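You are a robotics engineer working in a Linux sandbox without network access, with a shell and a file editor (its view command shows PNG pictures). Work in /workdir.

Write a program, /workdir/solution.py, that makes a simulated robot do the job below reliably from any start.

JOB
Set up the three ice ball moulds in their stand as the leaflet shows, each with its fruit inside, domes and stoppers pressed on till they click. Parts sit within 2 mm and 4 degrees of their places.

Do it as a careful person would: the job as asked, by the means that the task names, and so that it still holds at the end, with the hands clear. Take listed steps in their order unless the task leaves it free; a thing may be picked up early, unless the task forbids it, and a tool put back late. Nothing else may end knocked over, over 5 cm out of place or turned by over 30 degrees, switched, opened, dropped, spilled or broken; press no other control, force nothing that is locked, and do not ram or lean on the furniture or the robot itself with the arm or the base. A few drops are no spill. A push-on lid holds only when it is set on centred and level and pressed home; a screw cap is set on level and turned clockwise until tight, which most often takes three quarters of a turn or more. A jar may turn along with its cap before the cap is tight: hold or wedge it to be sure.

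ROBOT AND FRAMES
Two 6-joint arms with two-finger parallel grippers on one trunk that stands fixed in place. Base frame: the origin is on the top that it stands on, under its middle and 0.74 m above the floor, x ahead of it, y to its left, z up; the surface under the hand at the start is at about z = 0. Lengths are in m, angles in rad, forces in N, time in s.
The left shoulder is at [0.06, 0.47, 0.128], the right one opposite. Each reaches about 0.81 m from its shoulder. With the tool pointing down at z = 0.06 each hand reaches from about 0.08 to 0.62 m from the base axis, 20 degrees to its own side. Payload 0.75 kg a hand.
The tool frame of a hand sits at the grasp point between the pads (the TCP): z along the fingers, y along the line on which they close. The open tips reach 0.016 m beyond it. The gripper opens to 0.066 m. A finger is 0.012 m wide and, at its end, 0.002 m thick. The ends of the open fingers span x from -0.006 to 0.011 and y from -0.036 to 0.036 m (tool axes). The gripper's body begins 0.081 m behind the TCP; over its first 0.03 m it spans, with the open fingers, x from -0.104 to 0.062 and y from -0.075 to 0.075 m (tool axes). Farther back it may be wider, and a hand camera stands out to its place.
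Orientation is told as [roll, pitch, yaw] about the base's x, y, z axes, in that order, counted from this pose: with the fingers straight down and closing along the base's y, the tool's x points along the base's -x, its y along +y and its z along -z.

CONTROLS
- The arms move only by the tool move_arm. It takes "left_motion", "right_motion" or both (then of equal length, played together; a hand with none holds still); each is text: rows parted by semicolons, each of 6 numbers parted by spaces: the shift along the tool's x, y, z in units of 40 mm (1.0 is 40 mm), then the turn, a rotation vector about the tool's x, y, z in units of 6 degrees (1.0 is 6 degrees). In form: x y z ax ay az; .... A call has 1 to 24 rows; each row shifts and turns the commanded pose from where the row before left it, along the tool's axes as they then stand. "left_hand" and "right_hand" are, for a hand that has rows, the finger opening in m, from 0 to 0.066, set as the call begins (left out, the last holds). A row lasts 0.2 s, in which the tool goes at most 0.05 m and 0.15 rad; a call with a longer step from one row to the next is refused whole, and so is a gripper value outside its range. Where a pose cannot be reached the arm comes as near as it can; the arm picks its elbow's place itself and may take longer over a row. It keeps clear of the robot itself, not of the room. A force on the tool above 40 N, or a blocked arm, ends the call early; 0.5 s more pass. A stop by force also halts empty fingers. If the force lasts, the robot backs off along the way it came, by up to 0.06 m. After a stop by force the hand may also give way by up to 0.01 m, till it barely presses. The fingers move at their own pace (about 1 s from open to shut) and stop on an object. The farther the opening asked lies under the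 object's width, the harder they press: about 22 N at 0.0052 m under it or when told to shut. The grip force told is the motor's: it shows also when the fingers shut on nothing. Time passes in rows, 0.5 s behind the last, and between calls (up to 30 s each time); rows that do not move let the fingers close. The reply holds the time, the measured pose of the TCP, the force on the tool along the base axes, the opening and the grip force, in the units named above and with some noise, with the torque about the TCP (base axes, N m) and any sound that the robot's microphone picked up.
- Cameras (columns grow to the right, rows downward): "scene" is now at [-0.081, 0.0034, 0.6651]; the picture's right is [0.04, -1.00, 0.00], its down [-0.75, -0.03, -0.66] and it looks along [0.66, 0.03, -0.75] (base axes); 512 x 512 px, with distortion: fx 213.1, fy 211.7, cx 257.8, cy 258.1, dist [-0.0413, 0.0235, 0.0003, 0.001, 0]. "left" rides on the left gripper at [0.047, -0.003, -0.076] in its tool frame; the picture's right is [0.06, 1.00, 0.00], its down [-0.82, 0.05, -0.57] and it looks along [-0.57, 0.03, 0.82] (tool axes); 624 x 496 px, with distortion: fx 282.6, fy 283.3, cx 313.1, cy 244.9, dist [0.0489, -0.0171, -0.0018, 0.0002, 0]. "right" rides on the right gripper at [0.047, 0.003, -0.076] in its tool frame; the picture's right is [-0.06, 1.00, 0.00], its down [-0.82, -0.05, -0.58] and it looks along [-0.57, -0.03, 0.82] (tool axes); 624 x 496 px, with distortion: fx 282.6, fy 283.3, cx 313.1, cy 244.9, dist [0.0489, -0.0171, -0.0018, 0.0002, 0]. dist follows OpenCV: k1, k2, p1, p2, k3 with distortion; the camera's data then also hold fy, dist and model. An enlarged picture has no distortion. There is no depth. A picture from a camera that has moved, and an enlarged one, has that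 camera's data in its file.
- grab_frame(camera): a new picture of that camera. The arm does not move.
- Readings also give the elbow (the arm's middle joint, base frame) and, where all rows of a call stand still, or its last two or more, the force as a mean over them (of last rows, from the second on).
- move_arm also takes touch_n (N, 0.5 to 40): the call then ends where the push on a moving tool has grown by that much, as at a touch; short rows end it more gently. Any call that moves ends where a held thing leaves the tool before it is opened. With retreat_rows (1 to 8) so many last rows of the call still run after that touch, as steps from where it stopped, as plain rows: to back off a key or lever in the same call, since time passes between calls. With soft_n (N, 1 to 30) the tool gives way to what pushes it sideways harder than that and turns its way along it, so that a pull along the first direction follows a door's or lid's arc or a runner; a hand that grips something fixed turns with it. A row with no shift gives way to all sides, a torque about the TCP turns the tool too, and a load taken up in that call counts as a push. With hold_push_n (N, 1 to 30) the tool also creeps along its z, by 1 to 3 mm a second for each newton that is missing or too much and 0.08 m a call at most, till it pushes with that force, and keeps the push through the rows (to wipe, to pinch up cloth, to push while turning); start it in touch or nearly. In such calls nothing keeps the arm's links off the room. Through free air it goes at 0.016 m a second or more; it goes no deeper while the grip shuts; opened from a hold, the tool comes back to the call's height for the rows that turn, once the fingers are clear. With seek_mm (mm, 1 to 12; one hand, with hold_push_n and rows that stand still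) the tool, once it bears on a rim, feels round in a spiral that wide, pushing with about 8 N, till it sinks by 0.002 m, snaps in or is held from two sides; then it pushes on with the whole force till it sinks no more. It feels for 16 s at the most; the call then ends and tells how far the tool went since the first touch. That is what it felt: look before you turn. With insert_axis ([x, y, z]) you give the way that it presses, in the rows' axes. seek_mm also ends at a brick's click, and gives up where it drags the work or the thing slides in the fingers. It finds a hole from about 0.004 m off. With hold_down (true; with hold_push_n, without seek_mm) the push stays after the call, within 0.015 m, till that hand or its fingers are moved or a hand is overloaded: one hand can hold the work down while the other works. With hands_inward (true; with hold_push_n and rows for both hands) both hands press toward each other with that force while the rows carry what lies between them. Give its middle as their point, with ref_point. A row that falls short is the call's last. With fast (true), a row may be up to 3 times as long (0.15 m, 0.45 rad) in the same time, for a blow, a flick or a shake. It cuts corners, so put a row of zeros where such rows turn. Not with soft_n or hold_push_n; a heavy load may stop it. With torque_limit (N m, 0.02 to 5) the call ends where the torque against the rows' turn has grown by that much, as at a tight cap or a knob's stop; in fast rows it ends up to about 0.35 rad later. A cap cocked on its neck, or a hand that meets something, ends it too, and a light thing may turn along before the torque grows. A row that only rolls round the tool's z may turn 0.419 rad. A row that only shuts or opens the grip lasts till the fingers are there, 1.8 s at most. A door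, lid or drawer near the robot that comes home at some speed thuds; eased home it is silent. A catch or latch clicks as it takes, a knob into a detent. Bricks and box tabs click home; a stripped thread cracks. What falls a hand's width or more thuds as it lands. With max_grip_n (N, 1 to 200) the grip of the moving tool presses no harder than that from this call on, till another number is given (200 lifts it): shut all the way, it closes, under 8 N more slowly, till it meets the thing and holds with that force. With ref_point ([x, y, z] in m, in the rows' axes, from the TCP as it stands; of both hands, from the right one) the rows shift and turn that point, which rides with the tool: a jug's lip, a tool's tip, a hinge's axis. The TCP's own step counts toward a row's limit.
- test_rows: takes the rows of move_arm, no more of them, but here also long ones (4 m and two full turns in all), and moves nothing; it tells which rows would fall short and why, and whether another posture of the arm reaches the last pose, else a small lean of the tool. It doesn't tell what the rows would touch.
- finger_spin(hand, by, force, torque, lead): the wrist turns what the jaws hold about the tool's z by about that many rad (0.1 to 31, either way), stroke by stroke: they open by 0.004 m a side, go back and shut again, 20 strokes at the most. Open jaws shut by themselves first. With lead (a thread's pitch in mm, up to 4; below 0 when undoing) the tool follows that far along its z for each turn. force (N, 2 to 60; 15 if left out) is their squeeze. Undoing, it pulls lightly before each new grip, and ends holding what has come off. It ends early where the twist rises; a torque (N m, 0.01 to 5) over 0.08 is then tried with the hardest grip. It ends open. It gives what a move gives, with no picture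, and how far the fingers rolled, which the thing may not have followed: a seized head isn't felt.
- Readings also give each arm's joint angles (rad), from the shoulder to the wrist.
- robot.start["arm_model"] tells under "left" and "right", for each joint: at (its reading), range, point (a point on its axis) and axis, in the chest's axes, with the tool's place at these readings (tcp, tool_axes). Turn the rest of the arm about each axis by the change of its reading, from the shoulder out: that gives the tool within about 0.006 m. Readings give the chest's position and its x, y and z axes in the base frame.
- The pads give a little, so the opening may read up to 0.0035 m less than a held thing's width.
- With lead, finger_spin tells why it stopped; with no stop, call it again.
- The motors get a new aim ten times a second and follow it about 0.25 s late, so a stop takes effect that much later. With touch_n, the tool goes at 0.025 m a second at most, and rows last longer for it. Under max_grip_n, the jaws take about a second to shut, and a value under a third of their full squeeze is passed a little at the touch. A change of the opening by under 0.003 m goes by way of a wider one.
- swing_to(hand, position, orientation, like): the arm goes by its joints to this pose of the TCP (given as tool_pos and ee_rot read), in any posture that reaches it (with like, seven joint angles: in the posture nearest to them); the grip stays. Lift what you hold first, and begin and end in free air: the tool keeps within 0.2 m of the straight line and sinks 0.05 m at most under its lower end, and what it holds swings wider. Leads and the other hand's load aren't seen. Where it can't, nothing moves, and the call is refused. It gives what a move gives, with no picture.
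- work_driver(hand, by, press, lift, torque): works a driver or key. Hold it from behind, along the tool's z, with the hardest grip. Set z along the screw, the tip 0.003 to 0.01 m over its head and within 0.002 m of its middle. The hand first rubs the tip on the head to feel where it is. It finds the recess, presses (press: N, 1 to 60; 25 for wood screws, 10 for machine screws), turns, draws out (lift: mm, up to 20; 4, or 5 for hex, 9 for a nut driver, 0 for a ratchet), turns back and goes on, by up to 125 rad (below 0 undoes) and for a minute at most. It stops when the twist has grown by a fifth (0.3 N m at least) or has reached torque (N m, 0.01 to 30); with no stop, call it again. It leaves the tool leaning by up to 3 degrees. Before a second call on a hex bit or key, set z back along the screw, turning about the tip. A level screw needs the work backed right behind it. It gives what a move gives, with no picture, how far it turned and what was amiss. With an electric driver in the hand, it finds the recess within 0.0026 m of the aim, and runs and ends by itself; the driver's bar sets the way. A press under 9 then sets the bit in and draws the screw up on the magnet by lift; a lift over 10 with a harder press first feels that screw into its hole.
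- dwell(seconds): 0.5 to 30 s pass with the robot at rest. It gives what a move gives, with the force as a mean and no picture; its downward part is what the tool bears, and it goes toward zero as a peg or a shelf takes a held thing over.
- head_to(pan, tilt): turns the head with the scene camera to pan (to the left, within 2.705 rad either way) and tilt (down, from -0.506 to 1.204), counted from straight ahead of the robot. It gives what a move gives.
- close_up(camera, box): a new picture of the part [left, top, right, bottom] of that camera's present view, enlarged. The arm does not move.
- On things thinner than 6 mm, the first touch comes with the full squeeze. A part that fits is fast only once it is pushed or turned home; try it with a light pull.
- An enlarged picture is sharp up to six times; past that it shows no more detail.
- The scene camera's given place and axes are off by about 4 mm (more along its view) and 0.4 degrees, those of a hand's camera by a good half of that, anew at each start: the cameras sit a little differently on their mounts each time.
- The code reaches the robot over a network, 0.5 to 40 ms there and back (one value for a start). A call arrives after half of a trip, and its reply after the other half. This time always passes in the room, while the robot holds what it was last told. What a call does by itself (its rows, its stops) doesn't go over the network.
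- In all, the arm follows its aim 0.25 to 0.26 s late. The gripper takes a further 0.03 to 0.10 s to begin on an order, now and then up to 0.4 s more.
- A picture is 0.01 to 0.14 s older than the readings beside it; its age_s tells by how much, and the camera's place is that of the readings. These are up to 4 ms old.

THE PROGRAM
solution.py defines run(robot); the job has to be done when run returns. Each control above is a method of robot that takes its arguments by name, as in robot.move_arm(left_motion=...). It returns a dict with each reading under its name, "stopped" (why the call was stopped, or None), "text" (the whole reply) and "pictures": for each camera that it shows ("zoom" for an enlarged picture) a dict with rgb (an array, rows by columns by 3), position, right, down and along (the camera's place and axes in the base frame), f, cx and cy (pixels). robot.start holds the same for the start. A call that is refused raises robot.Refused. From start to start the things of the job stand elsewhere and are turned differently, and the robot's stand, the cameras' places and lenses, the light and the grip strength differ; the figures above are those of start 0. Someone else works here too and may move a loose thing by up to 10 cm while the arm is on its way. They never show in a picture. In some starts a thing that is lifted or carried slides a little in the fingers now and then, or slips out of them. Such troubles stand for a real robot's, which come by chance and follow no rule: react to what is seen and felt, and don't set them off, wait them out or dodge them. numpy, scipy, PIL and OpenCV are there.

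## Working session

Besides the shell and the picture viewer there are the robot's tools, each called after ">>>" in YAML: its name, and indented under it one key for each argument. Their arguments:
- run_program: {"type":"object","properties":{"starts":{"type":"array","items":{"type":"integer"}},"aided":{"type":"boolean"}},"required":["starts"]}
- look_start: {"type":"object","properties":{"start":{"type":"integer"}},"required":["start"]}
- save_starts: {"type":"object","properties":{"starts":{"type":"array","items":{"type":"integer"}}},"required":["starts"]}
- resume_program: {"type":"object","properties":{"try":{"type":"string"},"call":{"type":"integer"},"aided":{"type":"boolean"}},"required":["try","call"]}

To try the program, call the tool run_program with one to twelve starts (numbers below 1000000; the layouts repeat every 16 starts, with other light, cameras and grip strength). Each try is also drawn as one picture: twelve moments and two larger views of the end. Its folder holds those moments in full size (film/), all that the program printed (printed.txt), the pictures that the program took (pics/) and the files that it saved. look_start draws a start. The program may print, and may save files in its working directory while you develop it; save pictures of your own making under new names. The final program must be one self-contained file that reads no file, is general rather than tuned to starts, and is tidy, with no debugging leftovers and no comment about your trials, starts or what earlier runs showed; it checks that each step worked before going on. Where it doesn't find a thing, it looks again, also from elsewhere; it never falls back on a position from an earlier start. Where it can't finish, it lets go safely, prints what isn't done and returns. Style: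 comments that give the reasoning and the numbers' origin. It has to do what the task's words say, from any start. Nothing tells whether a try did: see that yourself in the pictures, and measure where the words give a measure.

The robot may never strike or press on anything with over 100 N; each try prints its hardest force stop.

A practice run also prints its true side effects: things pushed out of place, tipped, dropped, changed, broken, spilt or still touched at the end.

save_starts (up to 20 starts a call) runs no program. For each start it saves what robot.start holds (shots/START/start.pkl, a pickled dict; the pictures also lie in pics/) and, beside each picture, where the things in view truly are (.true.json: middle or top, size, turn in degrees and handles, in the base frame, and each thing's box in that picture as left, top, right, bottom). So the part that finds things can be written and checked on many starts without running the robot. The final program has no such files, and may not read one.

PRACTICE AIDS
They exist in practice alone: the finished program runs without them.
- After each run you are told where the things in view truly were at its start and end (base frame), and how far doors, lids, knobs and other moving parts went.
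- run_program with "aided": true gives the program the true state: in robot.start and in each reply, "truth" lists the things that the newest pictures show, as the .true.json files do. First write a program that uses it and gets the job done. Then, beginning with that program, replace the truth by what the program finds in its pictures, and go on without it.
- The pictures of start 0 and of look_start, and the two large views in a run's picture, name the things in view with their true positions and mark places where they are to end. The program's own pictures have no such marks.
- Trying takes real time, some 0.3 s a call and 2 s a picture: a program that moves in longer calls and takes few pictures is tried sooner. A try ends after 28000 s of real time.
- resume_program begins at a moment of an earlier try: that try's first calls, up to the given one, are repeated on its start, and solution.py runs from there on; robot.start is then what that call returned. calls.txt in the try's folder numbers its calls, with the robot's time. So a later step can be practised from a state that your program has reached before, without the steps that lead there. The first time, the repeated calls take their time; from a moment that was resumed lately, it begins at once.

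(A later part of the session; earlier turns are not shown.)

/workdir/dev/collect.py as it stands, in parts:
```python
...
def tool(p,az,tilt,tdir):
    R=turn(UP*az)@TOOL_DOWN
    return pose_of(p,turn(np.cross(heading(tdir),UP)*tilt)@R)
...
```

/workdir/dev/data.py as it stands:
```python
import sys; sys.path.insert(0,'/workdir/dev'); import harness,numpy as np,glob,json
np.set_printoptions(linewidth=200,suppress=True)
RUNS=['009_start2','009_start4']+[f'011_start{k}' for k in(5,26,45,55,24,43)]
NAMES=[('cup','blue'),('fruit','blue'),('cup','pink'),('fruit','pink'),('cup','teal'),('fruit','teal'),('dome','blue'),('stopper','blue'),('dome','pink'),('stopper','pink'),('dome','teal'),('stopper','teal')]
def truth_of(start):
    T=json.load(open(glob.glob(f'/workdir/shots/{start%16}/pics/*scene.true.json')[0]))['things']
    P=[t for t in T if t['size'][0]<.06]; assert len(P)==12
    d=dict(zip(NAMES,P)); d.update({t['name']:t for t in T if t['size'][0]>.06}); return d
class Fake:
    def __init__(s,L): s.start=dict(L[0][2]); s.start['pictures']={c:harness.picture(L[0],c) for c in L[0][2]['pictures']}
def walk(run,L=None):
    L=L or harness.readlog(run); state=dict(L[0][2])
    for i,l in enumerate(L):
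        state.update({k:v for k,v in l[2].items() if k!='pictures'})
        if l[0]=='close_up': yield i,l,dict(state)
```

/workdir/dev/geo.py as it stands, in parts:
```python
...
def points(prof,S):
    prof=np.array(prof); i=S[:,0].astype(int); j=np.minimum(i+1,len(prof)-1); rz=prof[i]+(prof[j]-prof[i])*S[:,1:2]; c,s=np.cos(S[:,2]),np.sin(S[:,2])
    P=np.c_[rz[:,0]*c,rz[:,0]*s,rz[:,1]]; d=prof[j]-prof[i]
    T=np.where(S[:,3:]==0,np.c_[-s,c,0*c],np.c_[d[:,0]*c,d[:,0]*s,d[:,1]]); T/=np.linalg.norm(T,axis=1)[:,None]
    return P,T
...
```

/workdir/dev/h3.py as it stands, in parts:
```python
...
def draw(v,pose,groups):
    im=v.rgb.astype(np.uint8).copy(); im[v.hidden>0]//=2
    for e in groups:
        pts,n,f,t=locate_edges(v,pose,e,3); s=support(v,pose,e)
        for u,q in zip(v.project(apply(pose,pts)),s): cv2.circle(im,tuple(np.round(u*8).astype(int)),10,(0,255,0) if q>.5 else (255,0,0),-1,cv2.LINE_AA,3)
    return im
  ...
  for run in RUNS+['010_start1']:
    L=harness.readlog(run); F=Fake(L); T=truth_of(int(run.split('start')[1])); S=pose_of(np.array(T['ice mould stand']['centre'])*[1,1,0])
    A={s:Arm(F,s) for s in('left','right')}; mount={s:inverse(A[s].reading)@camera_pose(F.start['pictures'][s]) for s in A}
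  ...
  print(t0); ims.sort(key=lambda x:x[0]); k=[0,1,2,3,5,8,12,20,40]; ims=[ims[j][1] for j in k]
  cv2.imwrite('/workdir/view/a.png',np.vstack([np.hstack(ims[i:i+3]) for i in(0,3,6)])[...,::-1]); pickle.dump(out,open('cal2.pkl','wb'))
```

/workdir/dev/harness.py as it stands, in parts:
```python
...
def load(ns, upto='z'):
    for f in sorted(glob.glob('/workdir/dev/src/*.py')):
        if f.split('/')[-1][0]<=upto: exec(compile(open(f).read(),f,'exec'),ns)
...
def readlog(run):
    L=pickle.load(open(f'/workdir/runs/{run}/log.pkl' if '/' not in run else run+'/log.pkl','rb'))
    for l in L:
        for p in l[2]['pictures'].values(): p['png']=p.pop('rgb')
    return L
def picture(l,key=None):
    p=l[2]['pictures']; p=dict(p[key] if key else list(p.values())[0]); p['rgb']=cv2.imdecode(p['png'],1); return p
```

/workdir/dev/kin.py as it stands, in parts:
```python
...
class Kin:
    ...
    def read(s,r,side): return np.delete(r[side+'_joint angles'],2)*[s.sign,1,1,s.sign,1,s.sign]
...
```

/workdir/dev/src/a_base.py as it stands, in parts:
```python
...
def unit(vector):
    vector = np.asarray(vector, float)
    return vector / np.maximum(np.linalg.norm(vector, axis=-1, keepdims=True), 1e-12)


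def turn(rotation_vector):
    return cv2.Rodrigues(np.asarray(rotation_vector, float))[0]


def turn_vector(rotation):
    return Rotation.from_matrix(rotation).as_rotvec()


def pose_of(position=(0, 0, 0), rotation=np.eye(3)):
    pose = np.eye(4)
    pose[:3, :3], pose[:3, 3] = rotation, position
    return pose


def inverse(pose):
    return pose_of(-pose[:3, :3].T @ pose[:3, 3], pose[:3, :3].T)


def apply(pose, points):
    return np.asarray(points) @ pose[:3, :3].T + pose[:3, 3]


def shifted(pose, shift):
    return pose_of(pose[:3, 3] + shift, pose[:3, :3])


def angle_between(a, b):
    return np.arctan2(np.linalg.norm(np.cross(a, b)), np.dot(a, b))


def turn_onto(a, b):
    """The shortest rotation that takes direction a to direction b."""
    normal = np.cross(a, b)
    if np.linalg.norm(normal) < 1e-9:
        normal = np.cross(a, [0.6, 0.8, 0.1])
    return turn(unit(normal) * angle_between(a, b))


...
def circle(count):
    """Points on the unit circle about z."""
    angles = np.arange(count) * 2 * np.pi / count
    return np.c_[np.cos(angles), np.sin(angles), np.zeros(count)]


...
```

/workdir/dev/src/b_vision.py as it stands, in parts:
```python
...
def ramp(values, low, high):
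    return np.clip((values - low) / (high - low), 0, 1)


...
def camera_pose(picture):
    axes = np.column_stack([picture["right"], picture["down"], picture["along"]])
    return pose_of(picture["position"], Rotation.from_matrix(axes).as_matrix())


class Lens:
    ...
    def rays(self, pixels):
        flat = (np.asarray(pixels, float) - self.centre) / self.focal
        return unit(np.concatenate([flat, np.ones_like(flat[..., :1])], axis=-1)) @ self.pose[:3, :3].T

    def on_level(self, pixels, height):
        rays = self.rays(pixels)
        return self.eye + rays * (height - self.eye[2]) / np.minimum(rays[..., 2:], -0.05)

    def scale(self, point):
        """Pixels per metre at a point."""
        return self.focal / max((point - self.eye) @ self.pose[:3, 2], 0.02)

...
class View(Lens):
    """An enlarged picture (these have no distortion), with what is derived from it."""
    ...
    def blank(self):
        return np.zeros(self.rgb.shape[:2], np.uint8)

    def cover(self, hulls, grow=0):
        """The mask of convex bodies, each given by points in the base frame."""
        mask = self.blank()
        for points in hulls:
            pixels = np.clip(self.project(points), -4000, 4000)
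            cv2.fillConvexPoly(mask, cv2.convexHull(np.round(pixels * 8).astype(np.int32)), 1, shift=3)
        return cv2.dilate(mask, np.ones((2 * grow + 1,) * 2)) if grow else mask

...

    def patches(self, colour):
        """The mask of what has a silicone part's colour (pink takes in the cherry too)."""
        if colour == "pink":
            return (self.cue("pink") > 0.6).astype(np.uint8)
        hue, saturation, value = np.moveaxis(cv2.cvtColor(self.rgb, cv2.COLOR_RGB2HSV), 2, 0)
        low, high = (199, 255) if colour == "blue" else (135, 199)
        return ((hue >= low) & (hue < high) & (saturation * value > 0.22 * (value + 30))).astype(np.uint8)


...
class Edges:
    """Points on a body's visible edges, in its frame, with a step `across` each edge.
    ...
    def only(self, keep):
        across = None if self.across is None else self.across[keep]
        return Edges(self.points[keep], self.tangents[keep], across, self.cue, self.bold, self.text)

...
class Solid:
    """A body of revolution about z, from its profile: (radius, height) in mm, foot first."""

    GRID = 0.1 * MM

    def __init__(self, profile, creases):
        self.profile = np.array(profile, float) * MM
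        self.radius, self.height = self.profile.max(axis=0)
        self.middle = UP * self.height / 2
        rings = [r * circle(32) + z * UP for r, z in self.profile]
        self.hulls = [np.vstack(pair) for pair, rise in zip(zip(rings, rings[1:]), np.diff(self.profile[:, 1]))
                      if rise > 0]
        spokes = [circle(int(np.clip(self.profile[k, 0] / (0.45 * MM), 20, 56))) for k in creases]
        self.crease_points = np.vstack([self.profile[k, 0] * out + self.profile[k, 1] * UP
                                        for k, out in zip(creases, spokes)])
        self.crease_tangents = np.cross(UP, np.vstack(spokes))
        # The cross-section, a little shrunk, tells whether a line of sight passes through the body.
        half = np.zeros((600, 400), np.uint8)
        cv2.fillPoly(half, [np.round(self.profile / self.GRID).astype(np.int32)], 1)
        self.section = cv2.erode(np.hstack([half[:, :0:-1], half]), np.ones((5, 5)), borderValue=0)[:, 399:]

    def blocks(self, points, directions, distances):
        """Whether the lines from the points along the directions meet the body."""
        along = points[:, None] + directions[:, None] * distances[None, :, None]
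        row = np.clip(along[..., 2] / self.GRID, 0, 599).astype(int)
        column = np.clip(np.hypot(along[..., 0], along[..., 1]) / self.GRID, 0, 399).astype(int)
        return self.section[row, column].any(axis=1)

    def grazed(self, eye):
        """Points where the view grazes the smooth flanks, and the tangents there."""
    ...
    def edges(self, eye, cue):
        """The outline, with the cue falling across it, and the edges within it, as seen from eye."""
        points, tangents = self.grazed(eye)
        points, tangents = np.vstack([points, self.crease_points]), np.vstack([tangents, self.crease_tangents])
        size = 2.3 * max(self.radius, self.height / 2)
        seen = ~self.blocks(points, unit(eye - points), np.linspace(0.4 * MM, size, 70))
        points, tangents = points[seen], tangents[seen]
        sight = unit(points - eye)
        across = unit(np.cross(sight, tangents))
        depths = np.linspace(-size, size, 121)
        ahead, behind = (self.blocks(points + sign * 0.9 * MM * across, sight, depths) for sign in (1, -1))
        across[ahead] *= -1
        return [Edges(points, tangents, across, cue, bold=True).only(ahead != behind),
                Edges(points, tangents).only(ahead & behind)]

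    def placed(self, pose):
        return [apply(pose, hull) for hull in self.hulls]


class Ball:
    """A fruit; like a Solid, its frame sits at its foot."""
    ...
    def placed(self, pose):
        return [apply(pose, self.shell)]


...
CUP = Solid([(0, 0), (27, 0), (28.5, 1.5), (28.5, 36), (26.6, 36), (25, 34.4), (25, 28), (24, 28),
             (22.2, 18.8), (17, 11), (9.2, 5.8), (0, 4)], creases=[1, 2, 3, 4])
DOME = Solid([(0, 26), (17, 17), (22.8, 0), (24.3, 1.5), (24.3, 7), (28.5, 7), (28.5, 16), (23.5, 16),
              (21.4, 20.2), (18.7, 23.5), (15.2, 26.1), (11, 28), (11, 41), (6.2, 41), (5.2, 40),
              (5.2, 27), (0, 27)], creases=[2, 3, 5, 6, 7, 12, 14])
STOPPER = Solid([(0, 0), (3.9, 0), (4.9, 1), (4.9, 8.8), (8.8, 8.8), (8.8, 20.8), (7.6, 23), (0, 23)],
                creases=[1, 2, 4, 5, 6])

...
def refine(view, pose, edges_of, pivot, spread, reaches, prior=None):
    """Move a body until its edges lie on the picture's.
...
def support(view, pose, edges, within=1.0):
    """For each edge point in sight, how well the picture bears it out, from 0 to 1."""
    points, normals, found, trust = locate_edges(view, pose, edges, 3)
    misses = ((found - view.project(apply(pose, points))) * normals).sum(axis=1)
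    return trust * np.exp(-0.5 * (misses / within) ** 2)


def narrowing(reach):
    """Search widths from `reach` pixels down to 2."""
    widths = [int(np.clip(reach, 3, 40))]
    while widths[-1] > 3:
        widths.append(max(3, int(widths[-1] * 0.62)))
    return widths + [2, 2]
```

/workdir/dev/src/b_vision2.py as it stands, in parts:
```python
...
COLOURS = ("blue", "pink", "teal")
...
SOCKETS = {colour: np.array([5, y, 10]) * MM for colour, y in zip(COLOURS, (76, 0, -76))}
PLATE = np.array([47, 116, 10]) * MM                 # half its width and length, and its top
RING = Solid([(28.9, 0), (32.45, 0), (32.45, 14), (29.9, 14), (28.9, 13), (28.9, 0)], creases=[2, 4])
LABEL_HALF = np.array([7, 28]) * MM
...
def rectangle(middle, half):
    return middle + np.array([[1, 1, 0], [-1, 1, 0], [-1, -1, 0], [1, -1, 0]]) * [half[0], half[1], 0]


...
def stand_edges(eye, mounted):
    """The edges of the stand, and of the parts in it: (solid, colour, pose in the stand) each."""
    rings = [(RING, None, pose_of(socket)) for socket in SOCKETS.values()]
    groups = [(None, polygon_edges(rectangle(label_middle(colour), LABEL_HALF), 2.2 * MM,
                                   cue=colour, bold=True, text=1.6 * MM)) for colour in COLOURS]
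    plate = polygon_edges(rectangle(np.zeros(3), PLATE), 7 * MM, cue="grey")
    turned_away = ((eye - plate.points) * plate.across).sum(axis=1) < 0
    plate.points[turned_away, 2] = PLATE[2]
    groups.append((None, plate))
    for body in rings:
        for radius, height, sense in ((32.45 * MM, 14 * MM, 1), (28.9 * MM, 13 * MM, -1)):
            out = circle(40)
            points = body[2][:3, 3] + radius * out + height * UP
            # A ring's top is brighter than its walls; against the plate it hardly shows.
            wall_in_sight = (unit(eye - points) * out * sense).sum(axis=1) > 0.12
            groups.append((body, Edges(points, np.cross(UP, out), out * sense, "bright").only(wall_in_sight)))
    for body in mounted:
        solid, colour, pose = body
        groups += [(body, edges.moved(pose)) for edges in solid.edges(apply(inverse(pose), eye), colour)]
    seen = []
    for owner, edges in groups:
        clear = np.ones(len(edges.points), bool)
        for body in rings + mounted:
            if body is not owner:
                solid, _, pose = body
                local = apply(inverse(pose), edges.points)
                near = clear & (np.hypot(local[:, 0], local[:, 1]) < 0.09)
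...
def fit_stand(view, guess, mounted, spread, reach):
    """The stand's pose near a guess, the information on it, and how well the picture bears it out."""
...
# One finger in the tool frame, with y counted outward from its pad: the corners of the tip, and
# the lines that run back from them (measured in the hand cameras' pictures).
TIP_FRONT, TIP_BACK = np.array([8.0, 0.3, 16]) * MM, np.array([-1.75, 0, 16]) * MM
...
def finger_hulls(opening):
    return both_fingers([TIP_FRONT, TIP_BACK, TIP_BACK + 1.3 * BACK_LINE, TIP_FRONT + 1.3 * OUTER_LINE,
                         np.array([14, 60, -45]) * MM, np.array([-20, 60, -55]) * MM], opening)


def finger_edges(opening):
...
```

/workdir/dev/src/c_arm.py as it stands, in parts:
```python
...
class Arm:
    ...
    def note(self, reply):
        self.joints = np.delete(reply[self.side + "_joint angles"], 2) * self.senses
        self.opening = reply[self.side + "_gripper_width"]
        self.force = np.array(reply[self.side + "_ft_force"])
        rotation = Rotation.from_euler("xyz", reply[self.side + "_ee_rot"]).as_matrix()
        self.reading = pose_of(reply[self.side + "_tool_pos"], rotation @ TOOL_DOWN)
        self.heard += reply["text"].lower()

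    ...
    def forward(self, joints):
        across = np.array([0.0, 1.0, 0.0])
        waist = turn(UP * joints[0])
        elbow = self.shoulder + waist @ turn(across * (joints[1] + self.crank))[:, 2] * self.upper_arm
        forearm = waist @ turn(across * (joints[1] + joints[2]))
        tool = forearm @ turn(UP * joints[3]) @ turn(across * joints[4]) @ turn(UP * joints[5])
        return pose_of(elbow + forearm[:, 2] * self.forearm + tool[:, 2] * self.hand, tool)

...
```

```bash
cd /workdir/dev; python3 - <<'E'
s=open('src/b_vision2.py').read()
s=s.replace('PLATE = np.array([47, 116, 10]) * MM                 # half its width and length, and its top','PLATE_HALF, PLATE_TOP = np.array([46.5, 115.5]) * MM, 10 * MM')
s=s.replace('''rectangle(np.zeros(3), PLATE), 7 * MM, cue="grey")
    turned_away = ((eye - plate.points) * plate.across).sum(axis=1) < 0
    plate.points[turned_away, 2] = PLATE[2]
''','''rectangle(np.zeros(3), PLATE_HALF), 9 * MM, cue="grey")
    # The plate is bevelled: its outline is the upper bevel on the far sides, the lower on the near.
    turned_away = ((eye - plate.points) * plate.across).sum(axis=1) < 0
    plate.points[:, 2] = np.where(turned_away, 8.7 * MM, 2.2 * MM)
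''')
a=s.index('    for body in rings:'); b=s.index('    for body in mounted:')
s=s[:a]+'''    out = circle(40)
    for body in rings:
        # A ring's top is brighter than its walls and the shade at their feet.
        outer, inner = apply(body[2], 32.55 * MM * out + 14 * MM * UP), apply(body[2], 29 * MM * out + 12.5 * MM * UP)
        wall_in_sight = (unit(inner - eye) * out).sum(axis=1) > 0.12
        groups += [(body, Edges(outer, np.cross(UP, out), out, "bright")),
                   (body, Edges(inner, np.cross(UP, out), -out, "bright").only(wall_in_sight))]
'''+s[b:]
s+='''

# ---------------------------------------------------------------- loose parts

FRUITS = {"blue": ("cherry", 22), "pink": ("melon ball", 24), "teal": ("grape", 20)}       # diameters, mm
SHAPES = {"cup": CUP, "dome": DOME, "stopper": STOPPER}
BOARD_TOP = 11 * MM


def axes_at(tilt, count):
    return [np.sin(tilt * DEG) * out + np.cos(tilt * DEG) * UP for out in circle(count)]


# How a part may come to rest: standing, leaning on a board's edge, on its side, or on its head.
RESTING_AXES = {"cup": [UP] + axes_at(22, 6) + axes_at(90, 10) + [-UP],
                "dome": [UP] + axes_at(22, 6) + axes_at(85, 8) + axes_at(125, 8) + [-UP],
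                "stopper": [UP] + axes_at(90, 10) + [-UP]}
# The areas that their outlines can have, seen from any side (square metres).
AREAS = {"cup": (1500e-6, 4400e-6), "dome": (1100e-6, 3700e-6), "stopper": (130e-6, 620e-6)}


class Part:
    """One of the twelve things to be set up."""

    def __init__(self, kind, colour):
        self.kind, self.colour = kind, colour
        if kind == "fruit":
            self.name, self.shape = FRUITS[colour][0], Ball(FRUITS[colour][1])
            self.cue = "red" if self.name == "cherry" else "yellow"
        else:
            self.name, self.shape, self.cue = f"{colour} {kind}", SHAPES[kind], colour
        self.pose = None                  # where it was last seen lying

    @property
    def middle(self):
        return apply(self.pose, self.shape.middle)

    def edges(self, eye):
        return self.shape.edges(eye, self.cue)

    def borne_out(self, view, pose):
        """Support of the outline, and of the edges within it."""
        return [support(view, pose, edges) for edges in self.edges(apply(inverse(pose), view.eye))]


def lowest(shape, pose):
    return min(hull[:, 2].min() for hull in shape.placed(pose))


def centroid(mask):
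    moments = cv2.moments(mask, True)
    return np.array([moments["m10"], moments["m01"]]) / max(moments["m00"], 1)


def overlap(a, b):
    return np.count_nonzero(a & b) / max(np.count_nonzero(a | b), 1)


def blobs(view, mask):
    """Each connected patch, holes filled, with its place on the table and its area there."""
    mask = cv2.morphologyEx(mask & ~view.hidden, cv2.MORPH_OPEN, np.ones((3, 3)))
    for contour in cv2.findContours(mask, cv2.RETR_EXTERNAL, cv2.CHAIN_APPROX_SIMPLE)[0]:
        if cv2.contourArea(contour) > 40:
            blob = cv2.drawContours(view.blank(), [contour], 0, 1, -1) & ~view.hidden
            pixel = centroid(blob)
            place = view.on_level(pixel, 20 * MM)
            slant = view.rays(pixel) @ view.pose[:3, 2]
            yield blob, place, np.count_nonzero(blob) * slant / view.scale(place) ** 2


def is_cherry(view, blob):
    """A cherry is a deeper red than the pink silicone, without its bluish tinge."""
    red, green, blue = np.median(np.log(view.rgb[cv2.erode(blob, np.ones((3, 3))) > 0] + 12), axis=0)
    return (red - green) + 2 * (green - blue) > 0.8


def fit_part(view, blob, part, depth_spread):
    """The resting pose in which the part explains the blob best, as (score, pose)."""
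    shape, middle, starts = part.shape, centroid(blob), []
    for axis in RESTING_AXES[part.kind]:
        pose = pose_of(rotation=turn_onto(UP, axis))
        pose = shifted(pose, UP * (BOARD_TOP / 2 - lowest(shape, pose)))
        centre = apply(pose, shape.middle)
        pose = shifted(pose, view.on_level(middle, centre[2]) - centre)
        seen_at = centroid(view.cover(shape.placed(pose)) & ~view.hidden)
        pose = shifted(pose, view.on_level(middle, centre[2]) - view.on_level(seen_at, centre[2]))
        upright = abs(axis[2]) > 0.99
        starts.append((overlap(view.cover(shape.placed(pose)) & ~view.hidden, blob) + upright, upright, pose))
    fits = []
    for _, upright, pose in sorted(starts, key=lambda start: -start[0])[:6]:
        # A stopper can stand only straight.
        tilt = 3 * DEG if upright and part.kind == "stopper" else 15 * DEG
        pose, _ = refine(view, pose, part.edges, shape.middle, [0.015, 0.015, depth_spread, tilt, tilt, 15 * DEG],
                         narrowing(0.25 * shape.radius * view.scale(pose[:3, 3]) + 3))
        outline, inner = part.borne_out(view, pose)
        score = (overlap(view.cover(shape.placed(pose)) & ~view.hidden, blob)
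                 + 0.3 * outline.sum() / (len(outline) + 1) + 0.4 * (inner - 0.3).sum() / (len(outline) + 20))
        fits.append((score, pose))
    return max(fits, key=lambda fit: fit[0])


def fit_fruit(view, pixel, part, depth_spread):
    """The fruit fitted near a pixel, as (score, pose); the score is low where it is not this fruit."""
    ball = part.shape
    pose = pose_of(view.on_level(pixel, ball.radius + BOARD_TOP / 2) - ball.middle)
    size = ball.radius * view.scale(pose[:3, 3])
    pose, _ = refine(view, pose, part.edges, ball.middle, [0.01, 0.01, depth_spread] + [DEG] * 3,
                     narrowing(0.4 * size + 2))
    return judge_fruit(view, pose, part), pose


def judge_fruit(view, pose, part):
    disc = view.cover(part.shape.placed(pose))
    rim = max(3, int(0.2 * part.shape.radius * view.scale(pose[:3, 3])))
    inside = cv2.erode(disc, np.ones((rim, rim))) & ~view.hidden
    around = cv2.dilate(disc, np.ones((3 * rim, 3 * rim))) & ~cv2.dilate(disc, np.ones((rim, rim))) & ~view.hidden
    if np.count_nonzero(inside) < 20 or np.count_nonzero(around) < 10:
        return 0.0
    cue = view.cue(part.cue)
    # The cue must be high all over it, which rules out the boards' hollow rings and the wood's grain.
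    filled = ramp(np.percentile(cue[inside > 0], 20) - np.median(cue[around > 0]), 0.1, 0.6)
    redness = np.percentile(np.log((view.rgb[inside > 0, 0] + 12) / (view.rgb[inside > 0, 1] + 12)), 85)
    hue_fits = {"cherry": ramp(redness, 0.7, 1.0) * is_cherry(view, inside), "melon ball": ramp(redness, 0.0, 0.2),
                "grape": ramp(redness, 0.3, 0.1)}[part.name]
    outline = part.borne_out(view, pose)[0]
    return float(filled * hue_fits * outline.sum() / max(len(outline), 20))


def fruit_spots(view, part, size):
    """Pixels where the fruit's cue stands out in a spot of about that radius, best first."""
    cue = view.cue(part.cue)
    spot = cv2.GaussianBlur(cue, (0, 0), 0.45 * size) - cv2.GaussianBlur(cue, (0, 0), 1.2 * size)
    peaks = (spot >= cv2.dilate(spot, np.ones((int(size) * 2 + 1,) * 2))) & (spot > 0.15) & (view.hidden == 0)
    rows, columns = np.nonzero(peaks)
    return np.c_[columns, rows][np.argsort(-spot[rows, columns])]


def sightings(view, parts, wanted, depth_spread, focus):
    """All convincing fits (score, part, pose) of the parts at table places for which wanted(place) holds.

    `focus` is a point at the distance where they are looked for.
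    """
    found = []
    for colour in COLOURS:
        alike = [part for part in parts if part.colour == colour and part.kind != "fruit"]
        for blob, place, area in blobs(view, view.patches(colour)) if alike else ():
            sized = [part for part in alike if AREAS[part.kind][0] < area < AREAS[part.kind][1]]
            if wanted(place) and not (colour == "pink" and area < 700e-6 and is_cherry(view, blob)):
                fits = [(fit_part(view, blob, part, depth_spread), part) for part in sized]
                found += [(score, part, pose) for (score, pose), part in fits if score > 0.9]
    for part in parts:
        if part.kind == "fruit":
            spots = fruit_spots(view, part, part.shape.radius * view.scale(focus))
            for pixel in [spot for spot in spots if wanted(view.on_level(spot, 15 * MM))][:8]:
                score, pose = fit_fruit(view, pixel, part, depth_spread)
                if score > 0.3:
                    found.append((score, part, pose))
    return found
'''
open('src/b_vision2.py','w').write(s)
E
cat > h5.py <<'E'
from data import *; harness.load(globals()); import pickle,time
from h3 import draw
out=[]; ims=[]
for run in RUNS:
    L=harness.readlog(run); F=Fake(L); T=truth_of(int(run.split('start')[1])); S=pose_of(np.array(T['ice mould stand']['centre'])*[1,1,0])
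    A={s:Arm(F,s) for s in('left','right')}; mount={s:inverse(A[s].reading)@camera_pose(F.start['pictures'][s]) for s in A}
    views=[]
    for i,l,st in walk(run,L):
        if l[3][0]=='survey': continue
        s=l[3][1]; a=A[s]; a.note(st); p=harness.picture(l)
        if l[3][0]=='fingers':
            v=View(p,mount[s]); e=finger_edges(a.opening); P,_=refine(v,np.eye(4),lambda eye:[e],mount[s][:3,3],[.003]*3+[.003]*3,narrowing(25)); mount[s]=inverse(P)@mount[s]; continue
        v=View(p,a.pose@mount[s]); v.hidden|=v.cover([apply(a.pose,h) for h in finger_hulls(a.opening)],4); views.append((l[3][2],s,v,a.pose,a.joints))
    err={}
    for t,s,v,pose,q in views:
        if t=='stand':
            P,I,sc=fit_stand(v,S,[],[.012]*3+[.06]*3,.02); true=S@inverse(P)@pose; out.append((run,s,'stand',q,true)); err[s]=inverse(pose)@true; err[s+'R']=true[:3,:3]@pose[:3,:3].T
    for t,s,v,pose,q in views:
        if t=='stand': continue
        key=min(NAMES,key=lambda k:np.linalg.norm(np.subtract(T[k]['centre'],t['centre']))); c=np.array(t['centre']); tool=pose_of(pose[:3,3],err[s+'R']@pose[:3,:3]); v.pose=tool@mount[s]
        parts=[Part(k,key[1]) for k in('cup','dome','stopper')] if key[0]!='fruit' else [Part('fruit',k) for k in COLOURS]
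        t0=time.time(); f=sorted(sightings(v,parts,lambda p:np.linalg.norm((p-c)[:2])<.035,.008,c),key=lambda x:-x[0]); t0=time.time()-t0
        if not f: print(run,key,'NONE'); ims.append((0,v.rgb.astype(np.uint8))); continue
        sc,part,P=f[0]; m=apply(P,part.shape.middle); tilt=angle_between(P[:3,2],UP)/DEG
        bad=(part.kind,part.colour)!=key or (key[0]!='fruit' and abs(tilt-t['tilt'])>4)
        if bad or '-v' in sys.argv: print(run[9:],key,[(round(x[0],2),x[1].name) for x in f[:2]],((m-c)*1000).round(1),round(tilt),t['tilt'],round(t0,2),'BAD' if bad else '')
        ims.append((sc+(key[0]=='fruit')*.5-bad,draw(v,P,part.edges(apply(inverse(P),v.eye))))); out.append((run,s,key,q,apply(inverse(tool),m),c,tool[:3,:3].T@P[:3,2],t['tilt'],sc,f[1][0] if len(f)>1 else 0))
for k in('cup','dome','stopper','fruit'): print(k,np.sort([o[8] for o in out if o[2][0]==k]).round(2)[[0,1,2,-1]],np.sort([o[8]-o[9] for o in out if o[2][0]==k]).round(2)[:4])
ims.sort(key=lambda x:x[0]); ims=[x[1][40:400,130:490] for x in ims[:10]]
cv2.imwrite('/workdir/view/a.png',np.vstack([np.hstack(ims[i:i+5]) for i in(0,5)])[...,::-1]); pickle.dump(out,open('cal2.pkl','wb'))
E
time python3 h5.py
```

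```text
2 ('cup', 'pink') [(np.float64(1.18), 'pink cup'), (np.float64(1.16), 'pink dome')] [-1.3 -2.6  3.1] 179 0 0.34 BAD
2 ('dome', 'pink') [(np.float64(1.21), 'pink dome'), (np.float64(0.95), 'pink cup')] [-1.3  5.1 -2. ] 9 0 0.34 BAD
009_start2 ('dome', 'teal') NONE
4 ('cup', 'blue') [(np.float64(1.2), 'blue dome'), (np.float64(1.01), 'blue cup')] [4.9 7.8 4. ] 179 0 0.34 BAD
4 ('cup', 'pink') [(np.float64(1.32), 'pink dome'), (np.float64(1.19), 'pink cup')] [-1.3  2.8  5.7] 174 0 0.32 BAD
4 ('cup', 'teal') [(np.float64(1.33), 'teal dome'), (np.float64(1.3), 'teal cup')] [-2.2  4.5  3.2] 166 23 0.32 BAD
5 ('cup', 'blue') [(np.float64(1.15), 'blue cup'), (np.float64(1.04), 'blue dome')] [-7.5 -5.8  4.5] 22 13 0.33 BAD
5 ('dome', 'pink') [(np.float64(1.22), 'pink dome'), (np.float64(0.95), 'pink cup')] [-2.6 -0.4 -2.4] 6 0 0.34 BAD
26 ('cup', 'teal') [(np.float64(1.17), 'teal cup'), (np.float64(1.14), 'teal dome')] [0.7 1.4 3.1] 179 0 0.33 BAD
26 ('dome', 'pink') [(np.float64(1.23), 'pink dome'), (np.float64(0.97), 'pink cup')] [-0.7 -1.7 -0.8] 9 0 0.34 BAD
45 ('cup', 'teal') [(np.float64(1.14), 'teal dome'), (np.float64(1.14), 'teal cup')] [-2.8 -2.9 23.6] 1 0 0.35 BAD
55 ('cup', 'pink') [(np.float64(1.24), 'pink dome'), (np.float64(1.04), 'pink cup')] [ 1.  -2.7  0.9] 177 0 0.34 BAD
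55 ('dome', 'blue') [(np.float64(1.2), 'blue dome'), (np.float64(0.93), 'blue cup')] [-1.8 -2.5  0.2] 6 0 0.34 BAD
24 ('dome', 'pink') [(np.float64(1.14), 'pink dome'), (np.float64(0.94), 'pink cup')] [-1.8 -6.8  0.9] 8 0 0.35 BAD
43 ('cup', 'teal') [(np.float64(1.14), 'teal dome'), (np.float64(1.13), 'teal cup')] [ 0.2  0.7 22.3] 0 0 0.32 BAD
cup [1.14 1.14 1.15 1.41] [0.   0.01 0.02 0.03]
dome [1.14 1.16 1.2  1.46] [0.2  0.25 0.27 0.27]
stopper [1.04 1.12 1.13 1.24] [1.04 1.12 1.13 1.14]
fruit [0.84 0.85 0.89 1.  ] [0.6  0.68 0.68 0.84]
real	0m26.229s
user	0m26.033s
sys	0m0.416s
```

View /workdir/view/a.png

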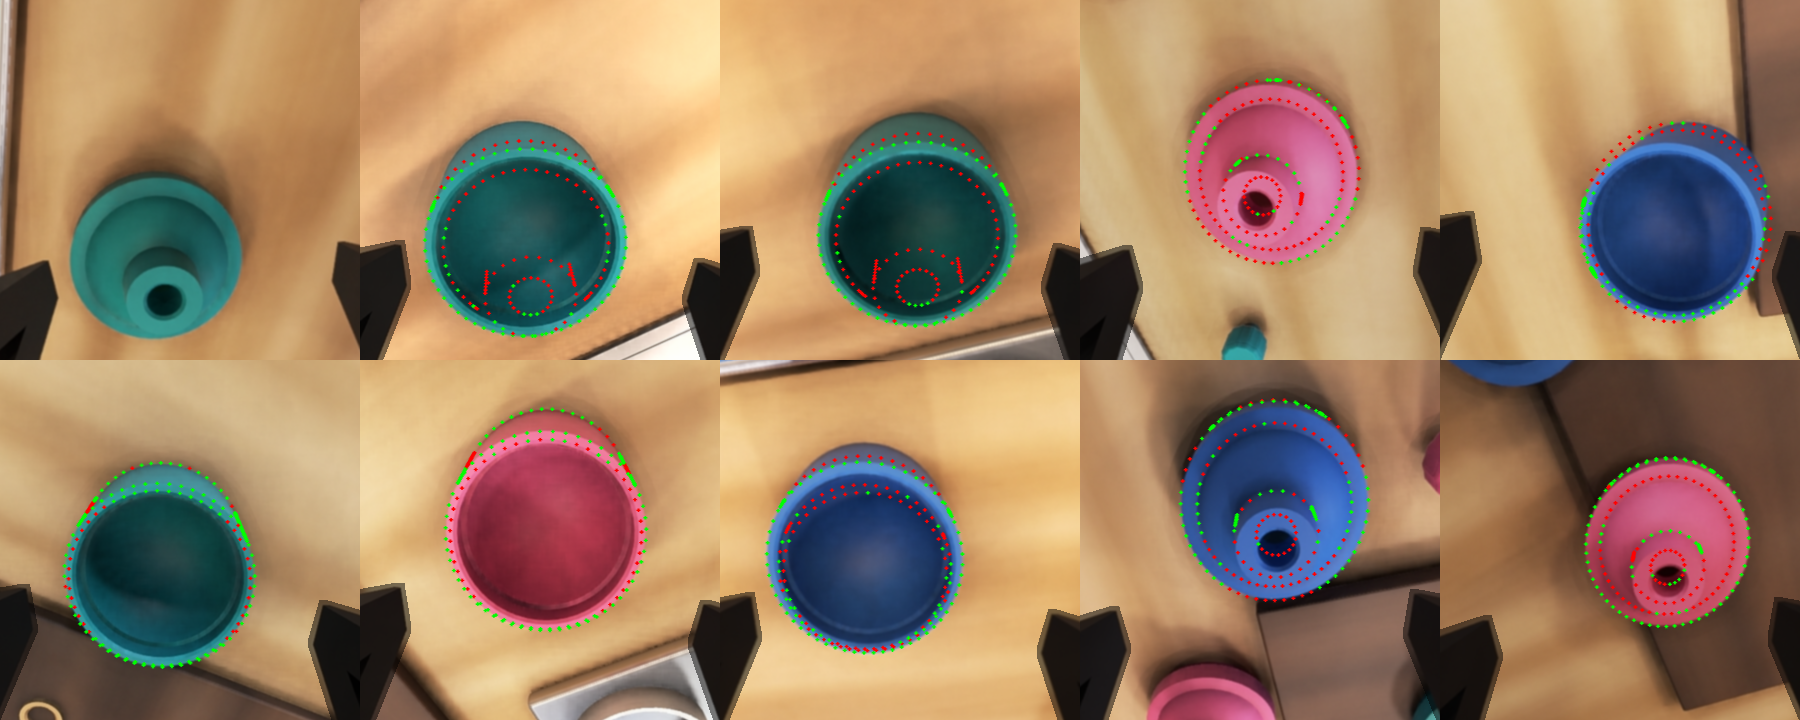

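```bash
cd /workdir/dev; python3 - <<'E'
s=open('src/b_vision.py').read()
s=s.replace('''    """A body of revolution about z, from its profile: (radius, height) in mm, foot first."""
''','''    """A body of revolution about z, from its profile: (radius, height) in mm, foot first.

    `creases` names the corners of the profile that show as lines. A flat face catches more light
    than the wall beside it: 1 means that it gets darker outward there, -1 inward, 0 either way.
    """
''')
s=s.replace('''        self.crease_tangents = np.cross(UP, np.vstack(spokes))
''','''        self.crease_tangents = np.cross(UP, np.vstack(spokes))
        self.crease_shade = np.vstack([sense * out for sense, out in zip(creases.values(), spokes)])
''')
a=s.index('        points, tangents = self.grazed(eye)\n'); b=s.index('        sight = unit(points - eye)')
s=s[:a]+'''        points, tangents = self.grazed(eye)
        shade = np.vstack([np.zeros_like(points), self.crease_shade])
        points, tangents = np.vstack([points, self.crease_points]), np.vstack([tangents, self.crease_tangents])
        size = 2.3 * max(self.radius, self.height / 2)
        seen = ~self.blocks(points, unit(eye - points), np.linspace(0.4 * MM, size, 70))
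        points, tangents, shade = points[seen], tangents[seen], shade[seen]
'''+s[b:]
s=s.replace('''                Edges(points, tangents).only(ahead & behind)]''','''                Edges(points, tangents, shade, "bright", bold=True).only(ahead & behind & shade.any(axis=1)),
                Edges(points, tangents).only(ahead & behind & ~shade.any(axis=1))]''')
s=s.replace('creases=[1, 2, 3, 4])','creases={1: 1, 2: 0, 3: 1, 4: -1})').replace('creases=[2, 3, 5, 6, 7, 12, 14])','creases={2: -1, 3: 0, 5: 1, 6: 1, 7: -1, 12: 1, 14: -1})').replace('creases=[1, 2, 4, 5, 6])','creases={1: 1, 2: 0, 4: 1, 5: 0, 6: 1})')
s=s.replace('''        return ((hue >= low) & (hue < high) & (saturation * value > 0.22 * (value + 30))).astype(np.uint8)
''','''        sure = ((hue >= low) & (hue < high) & (saturation * value > 0.22 * (value + 30))).astype(np.uint8)
        # A wall seen at a glancing angle mirrors the wood and turns greyish.
        near = cv2.distanceTransform(1 - sure, cv2.DIST_L2, 3) < 0.04 * self.focal ** 2 / 450 ** 2 * 0 + reach
        return sure | (near & (self.cue(colour) > 0.3) & (saturation < 0.35))
''').replace('def patches(self, colour):','def patches(self, colour, reach):').replace('0.04 * self.focal ** 2 / 450 ** 2 * 0 + reach','reach')
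open('src/b_vision.py','w').write(s)
s=open('src/b_vision2.py').read()
s=s.replace('creases=[2, 4])','creases={2: 1, 4: -1})')
s=s.replace('''        return [support(view, pose, edges) for edges in self.edges(apply(inverse(pose), view.eye))]''','''        outline, *inner = [support(view, pose, edges) for edges in self.edges(apply(inverse(pose), view.eye))]
        return outline, np.concatenate(inner + [np.zeros(0)])''')
a=s.index('def fit_part'); b=s.index('def fit_fruit')
s=s[:a]+'''def judge_part(view, blob, part, pose):
    """About 1.3 where the part in this pose explains the blob well, under 1 where it does not."""
    outline, inner = part.borne_out(view, pose)
    floor = lowest(part.shape, pose)
    unlikely = (0.1 * (pose[2, 2] < 0.7 and part.kind != "stopper")          # knocked over
                + 15 * max(0, -0.006 - floor, floor - BOARD_TOP - 0.006))      # sunk in or afloat
    return (overlap(view.cover(part.shape.placed(pose)) & ~view.hidden, blob) - unlikely
            + 0.3 * outline.sum() / (len(outline) + 1) + 0.5 * (inner - 0.3).sum() / (len(outline) + 20))


def fit_part(view, blob, part, depth_spread):
    """The resting pose in which the part explains the blob best, as (score, pose)."""
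    shape, middle, starts = part.shape, centroid(blob), []
    for axis in RESTING_AXES[part.kind]:
        pose = pose_of(rotation=turn_onto(UP, axis))
        pose = shifted(pose, UP * (BOARD_TOP / 2 - lowest(shape, pose)))
        centre = apply(pose, shape.middle)
        pose = shifted(pose, view.on_level(middle, centre[2]) - centre)
        seen_at = centroid(view.cover(shape.placed(pose)) & ~view.hidden)
        pose = shifted(pose, view.on_level(middle, centre[2]) - view.on_level(seen_at, centre[2]))
        starts.append((overlap(view.cover(shape.placed(pose)) & ~view.hidden, blob) + 0.1 * (axis[2] > 0.7), pose))
    starts.sort(key=lambda start: -start[0])
    size = shape.radius * view.scale(starts[0][1][:3, 3])
    # First each pose is only shifted, which cannot go far astray; the best may then turn too.
    fits = []
    for _, pose in [start for start in starts if start[0] > starts[0][0] - 0.2][:20]:
        groups = part.edges(apply(inverse(pose), view.eye))
        pose, _ = refine(view, pose, lambda eye: groups, shape.middle, [0.015, 0.015, depth_spread] + [0.2 * DEG] * 3,
                         narrowing(0.15 * size + 3)[:-2])
        fits.append((judge_part(view, blob, part, pose), pose))
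    for _, pose in sorted(fits, key=lambda fit: -fit[0])[:4]:
        # A stopper can stand only straight.
        tilt = 3 * DEG if abs(pose[2, 2]) > 0.9 and part.kind == "stopper" else 12 * DEG
        pose, _ = refine(view, pose, part.edges, shape.middle, [0.015, 0.015, depth_spread, tilt, tilt, 15 * DEG],
                         narrowing(0.08 * size + 3))
        fits.append((judge_part(view, blob, part, pose), pose))
    return max(fits, key=lambda fit: fit[0])


'''+s[b:]
s=s.replace('''[UP] + axes_at(22, 6) + axes_at(90, 10) + [-UP],''','''[UP] + LEANING + axes_at(90, 10) + [-UP],''').replace('[UP] + axes_at(22, 6) + axes_at(85, 8)','[UP] + LEANING + axes_at(85, 8)').replace('RESTING_AXES = {','LEANING = axes_at(13, 6) + axes_at(24, 10)\nRESTING_AXES = {')
s=s.replace('view.patches(colour))','view.patches(colour, 0.008 * view.scale(focus)))').replace('(1100e-6, 3700e-6)','(1100e-6, 4200e-6)').replace('(1500e-6, 4400e-6)','(1500e-6, 5200e-6)')
open('src/b_vision2.py','w').write(s)
E
sed -i 's/(round(x\[0\],2),x\[1\].name)/(round(float(x[0]),2),x[1].name)/' h5.py; time python3 h5.py
```

```text
43 ('cup', 'pink') [(1.29, 'pink cup'), (1.09, 'pink dome')] [ 0.3 -2.9 -0.9] 26 20 0.74 BAD
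cup [1.29 1.32 1.33 1.45] [0.07 0.15 0.19 0.2 ]
dome [1.29 1.31 1.34 1.5 ] [0.31 0.31 0.32 0.33]
stopper [1.08 1.17 1.18 1.25] [1.08 1.17 1.18 1.18]
fruit [0.84 0.85 0.89 1.  ] [0.6  0.68 0.68 0.84]
real	0m41.765s
user	0m41.334s
sys	0m0.304s
```

View /workdir/view/a.png

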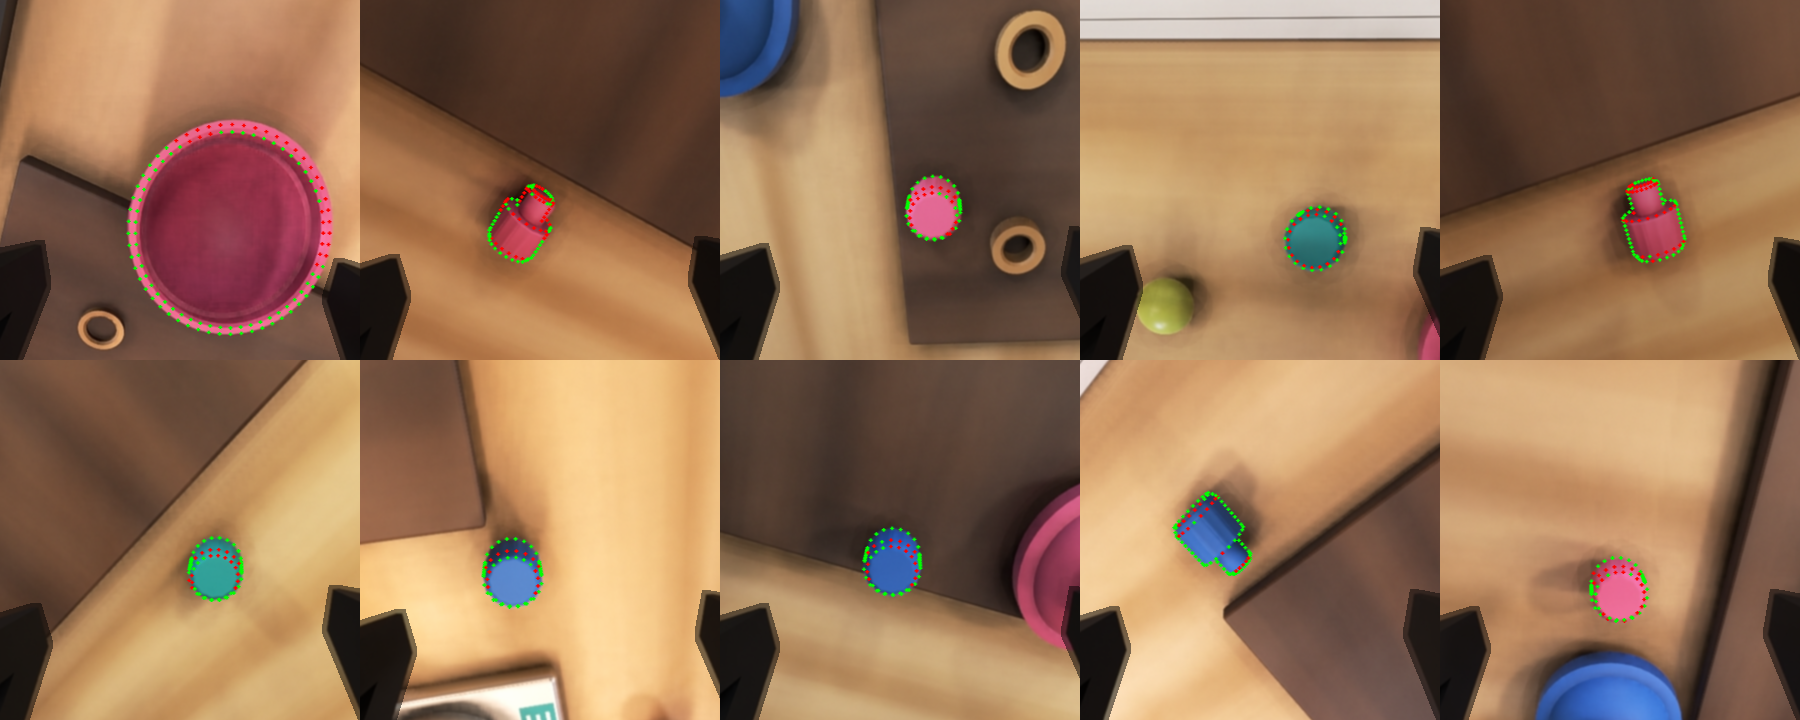

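```bash
cd /workdir/dev; cat > h6.py <<'E'
from data import *; harness.load(globals()); import pickle
from scipy.optimize import least_squares
D=pickle.load(open('cal2.pkl','rb')); F=Fake(harness.readlog(RUNS[0])); A={s:Arm(F,s) for s in('left','right')}
def torque(a,q):
    T=a.forward(q); w=T[:3,3]-T[:3,2]*a.hand; r=np.linalg.norm((w-a.shoulder)[:2]); e=a.upper_arm*np.sin(q[1]+a.crank); return r,r-e
def m_off(a,q,x): return a.forward(q+x[:6]*.03)
def m_offshift(a,q,x): return shifted(a.forward(q+x[:6]*.03),x[6:9]*.008)
def m_offbase(a,q,x): return pose_of(a.shoulder+x[6:9]*.008,turn(x[9:12]*.01))@pose_of(-a.shoulder)@a.forward(q+x[:6]*.03)
def m_offtool(a,q,x): return a.forward(q+x[:6]*.03)@pose_of(x[6:9]*.005,turn(x[9:12]*.02))
def m_cart(a,q,x): T=a.forward(q); return pose_of(T[:3,3]+x[:3]*.008,turn(x[3:6]*.04)@T[:3,:3])
def m_sag(a,q,x): t=torque(a,q); return shifted(a.forward(q+x[:6]*.03+[0,x[9]*.04*t[0],x[10]*.04*t[1],0,0,0]),x[6:9]*.008)
def m_none(a,q,x): return a.forward(q)
def res(m,a,x,o):
    T=m(a,o[3],x)
    if o[2]=='stand': return np.r_[(T[:3,3]-o[4][:3,3])/.001,turn_vector(T[:3,:3]@o[4][:3,:3].T)/(.4*DEG)]
    return np.r_[(apply(T,o[4])-o[5])/.001,(T[:3,:3]@o[6]-UP)[:2]/(1*DEG) if o[7]==0 and o[2][0] in('cup','dome') else [0,0],0]
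for m in(m_none,m_off,m_offshift,m_offbase,m_offtool,m_cart,m_sag):
  for train in('stand','all'):
    RS=[];RP=[];X=[]
    for run in RUNS:
        for s,a in A.items():
            O=[o for o in D if o[0]==run and o[1]==s and not(o[2]!='stand' and o[7]>3 and o[2][0]=='cup')]
            x=least_squares(lambda x:np.concatenate([res(m,a,x,o) for o in O if train=='all' or o[2]=='stand']+[x]),np.zeros(12),loss='soft_l1').x; X.append(x)
            RS+=[res(m,a,x,o) for o in O if o[2]=='stand']; RP+=[res(m,a,x,o) for o in O if o[2]!='stand']
    RS=np.array(RS);RP=np.array(RP); rms=lambda r:np.sqrt((r**2).mean(0)).round(1)
    print(f'{m.__name__:11}{train:6} stand mm',rms(RS[:,:3]),'deg',rms(RS[:,3:]*.4),' parts mm',rms(RP[:,:3]),'max',abs(RP[:,:3]).max(0).round(),'deg',rms(RP[RP[:,3]!=0,3:5]))
  if m in(m_off,m_offshift): print(np.array(X).std(0).round(2),np.array(X).mean(0).round(2))
E
python3 h6.py
```

```text
m_none     stand  stand mm [2.6 5.5 1.6] deg [1.3 2.3 2.5]  parts mm [3.6 5.1 2. ] max [ 9. 13.  7.] deg [2.1 1.6]
m_none     all    stand mm [2.6 5.5 1.6] deg [1.3 2.3 2.5]  parts mm [3.6 5.1 2. ] max [ 9. 13.  7.] deg [2.1 1.6]
m_off      stand  stand mm [0.5 0.4 0.4] deg [0.2 0.2 0.1]  parts mm [2.3 1.8 1.8] max [7. 5. 6.] deg [0.4 0.4]
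m_off      all    stand mm [0.6 0.8 0.5] deg [0.3 0.3 0.1]  parts mm [1.6 1.7 1.6] max [6. 5. 6.] deg [0.5 0.4]
[0.58 0.19 0.27 1.22 0.82 1.3  0.   0.   0.   0.   0.   0.  ] [ 0.03  0.07 -0.16 -0.07  0.19 -0.58  0.    0.    0.    0.    0.    0.  ]
m_offshift stand  stand mm [0.3 0.3 0.4] deg [0.2 0.2 0.1]  parts mm [1.3 1.2 1.8] max [4. 3. 6.] deg [0.4 0.4]
m_offshift all    stand mm [0.4 0.4 0.5] deg [0.2 0.2 0.1]  parts mm [0.6 0.5 1.5] max [2. 1. 6.] deg [0.4 0.4]
[0.4  0.16 0.24 1.29 0.73 1.14 0.68 0.24 0.33 0.   0.   0.  ] [ 0.02  0.07 -0.09 -0.05  0.12 -0.6   0.03  0.01  0.07  0.    0.    0.  ]
m_offbase  stand  stand mm [0.3 0.3 0.4] deg [0.2 0.2 0.1]  parts mm [1.3 1.1 1.6] max [4. 3. 6.] deg [0.4 0.4]
m_offbase  all    stand mm [0.4 0.3 0.4] deg [0.2 0.2 0.1]  parts mm [0.6 0.5 1.2] max [2. 2. 6.] deg [0.4 0.4]
m_offtool  stand  stand mm [0.4 0.4 0.5] deg [0.1 0.1 0.1]  parts mm [2.3 1.7 1.9] max [7. 6. 6.] deg [0.4 0.4]
m_offtool  all    stand mm [0.6 0.9 0.5] deg [0.2 0.3 0.1]  parts mm [1.4 1.5 1.5] max [4. 6. 5.] deg [0.4 0.4]
m_cart     stand  stand mm [0.5 0.5 0.5] deg [0.2 0.2 0.2]  parts mm [2.6 4.1 1.9] max [ 6. 12.  6.] deg [0.9 0.9]
m_cart     all    stand mm [0.9 1.2 0.7] deg [0.3 0.2 0.2]  parts mm [2.1 3.2 1.6] max [6. 9. 6.] deg [0.8 0.8]
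m_sag      stand  stand mm [0.3 0.3 0.4] deg [0.2 0.2 0.1]  parts mm [1.3 1.2 1.8] max [4. 3. 6.] deg [0.4 0.4]
m_sag      all    stand mm [0.4 0.3 0.5] deg [0.2 0.2 0.1]  parts mm [0.6 0.5 1.4] max [2. 2. 6.] deg [0.4 0.4]
```

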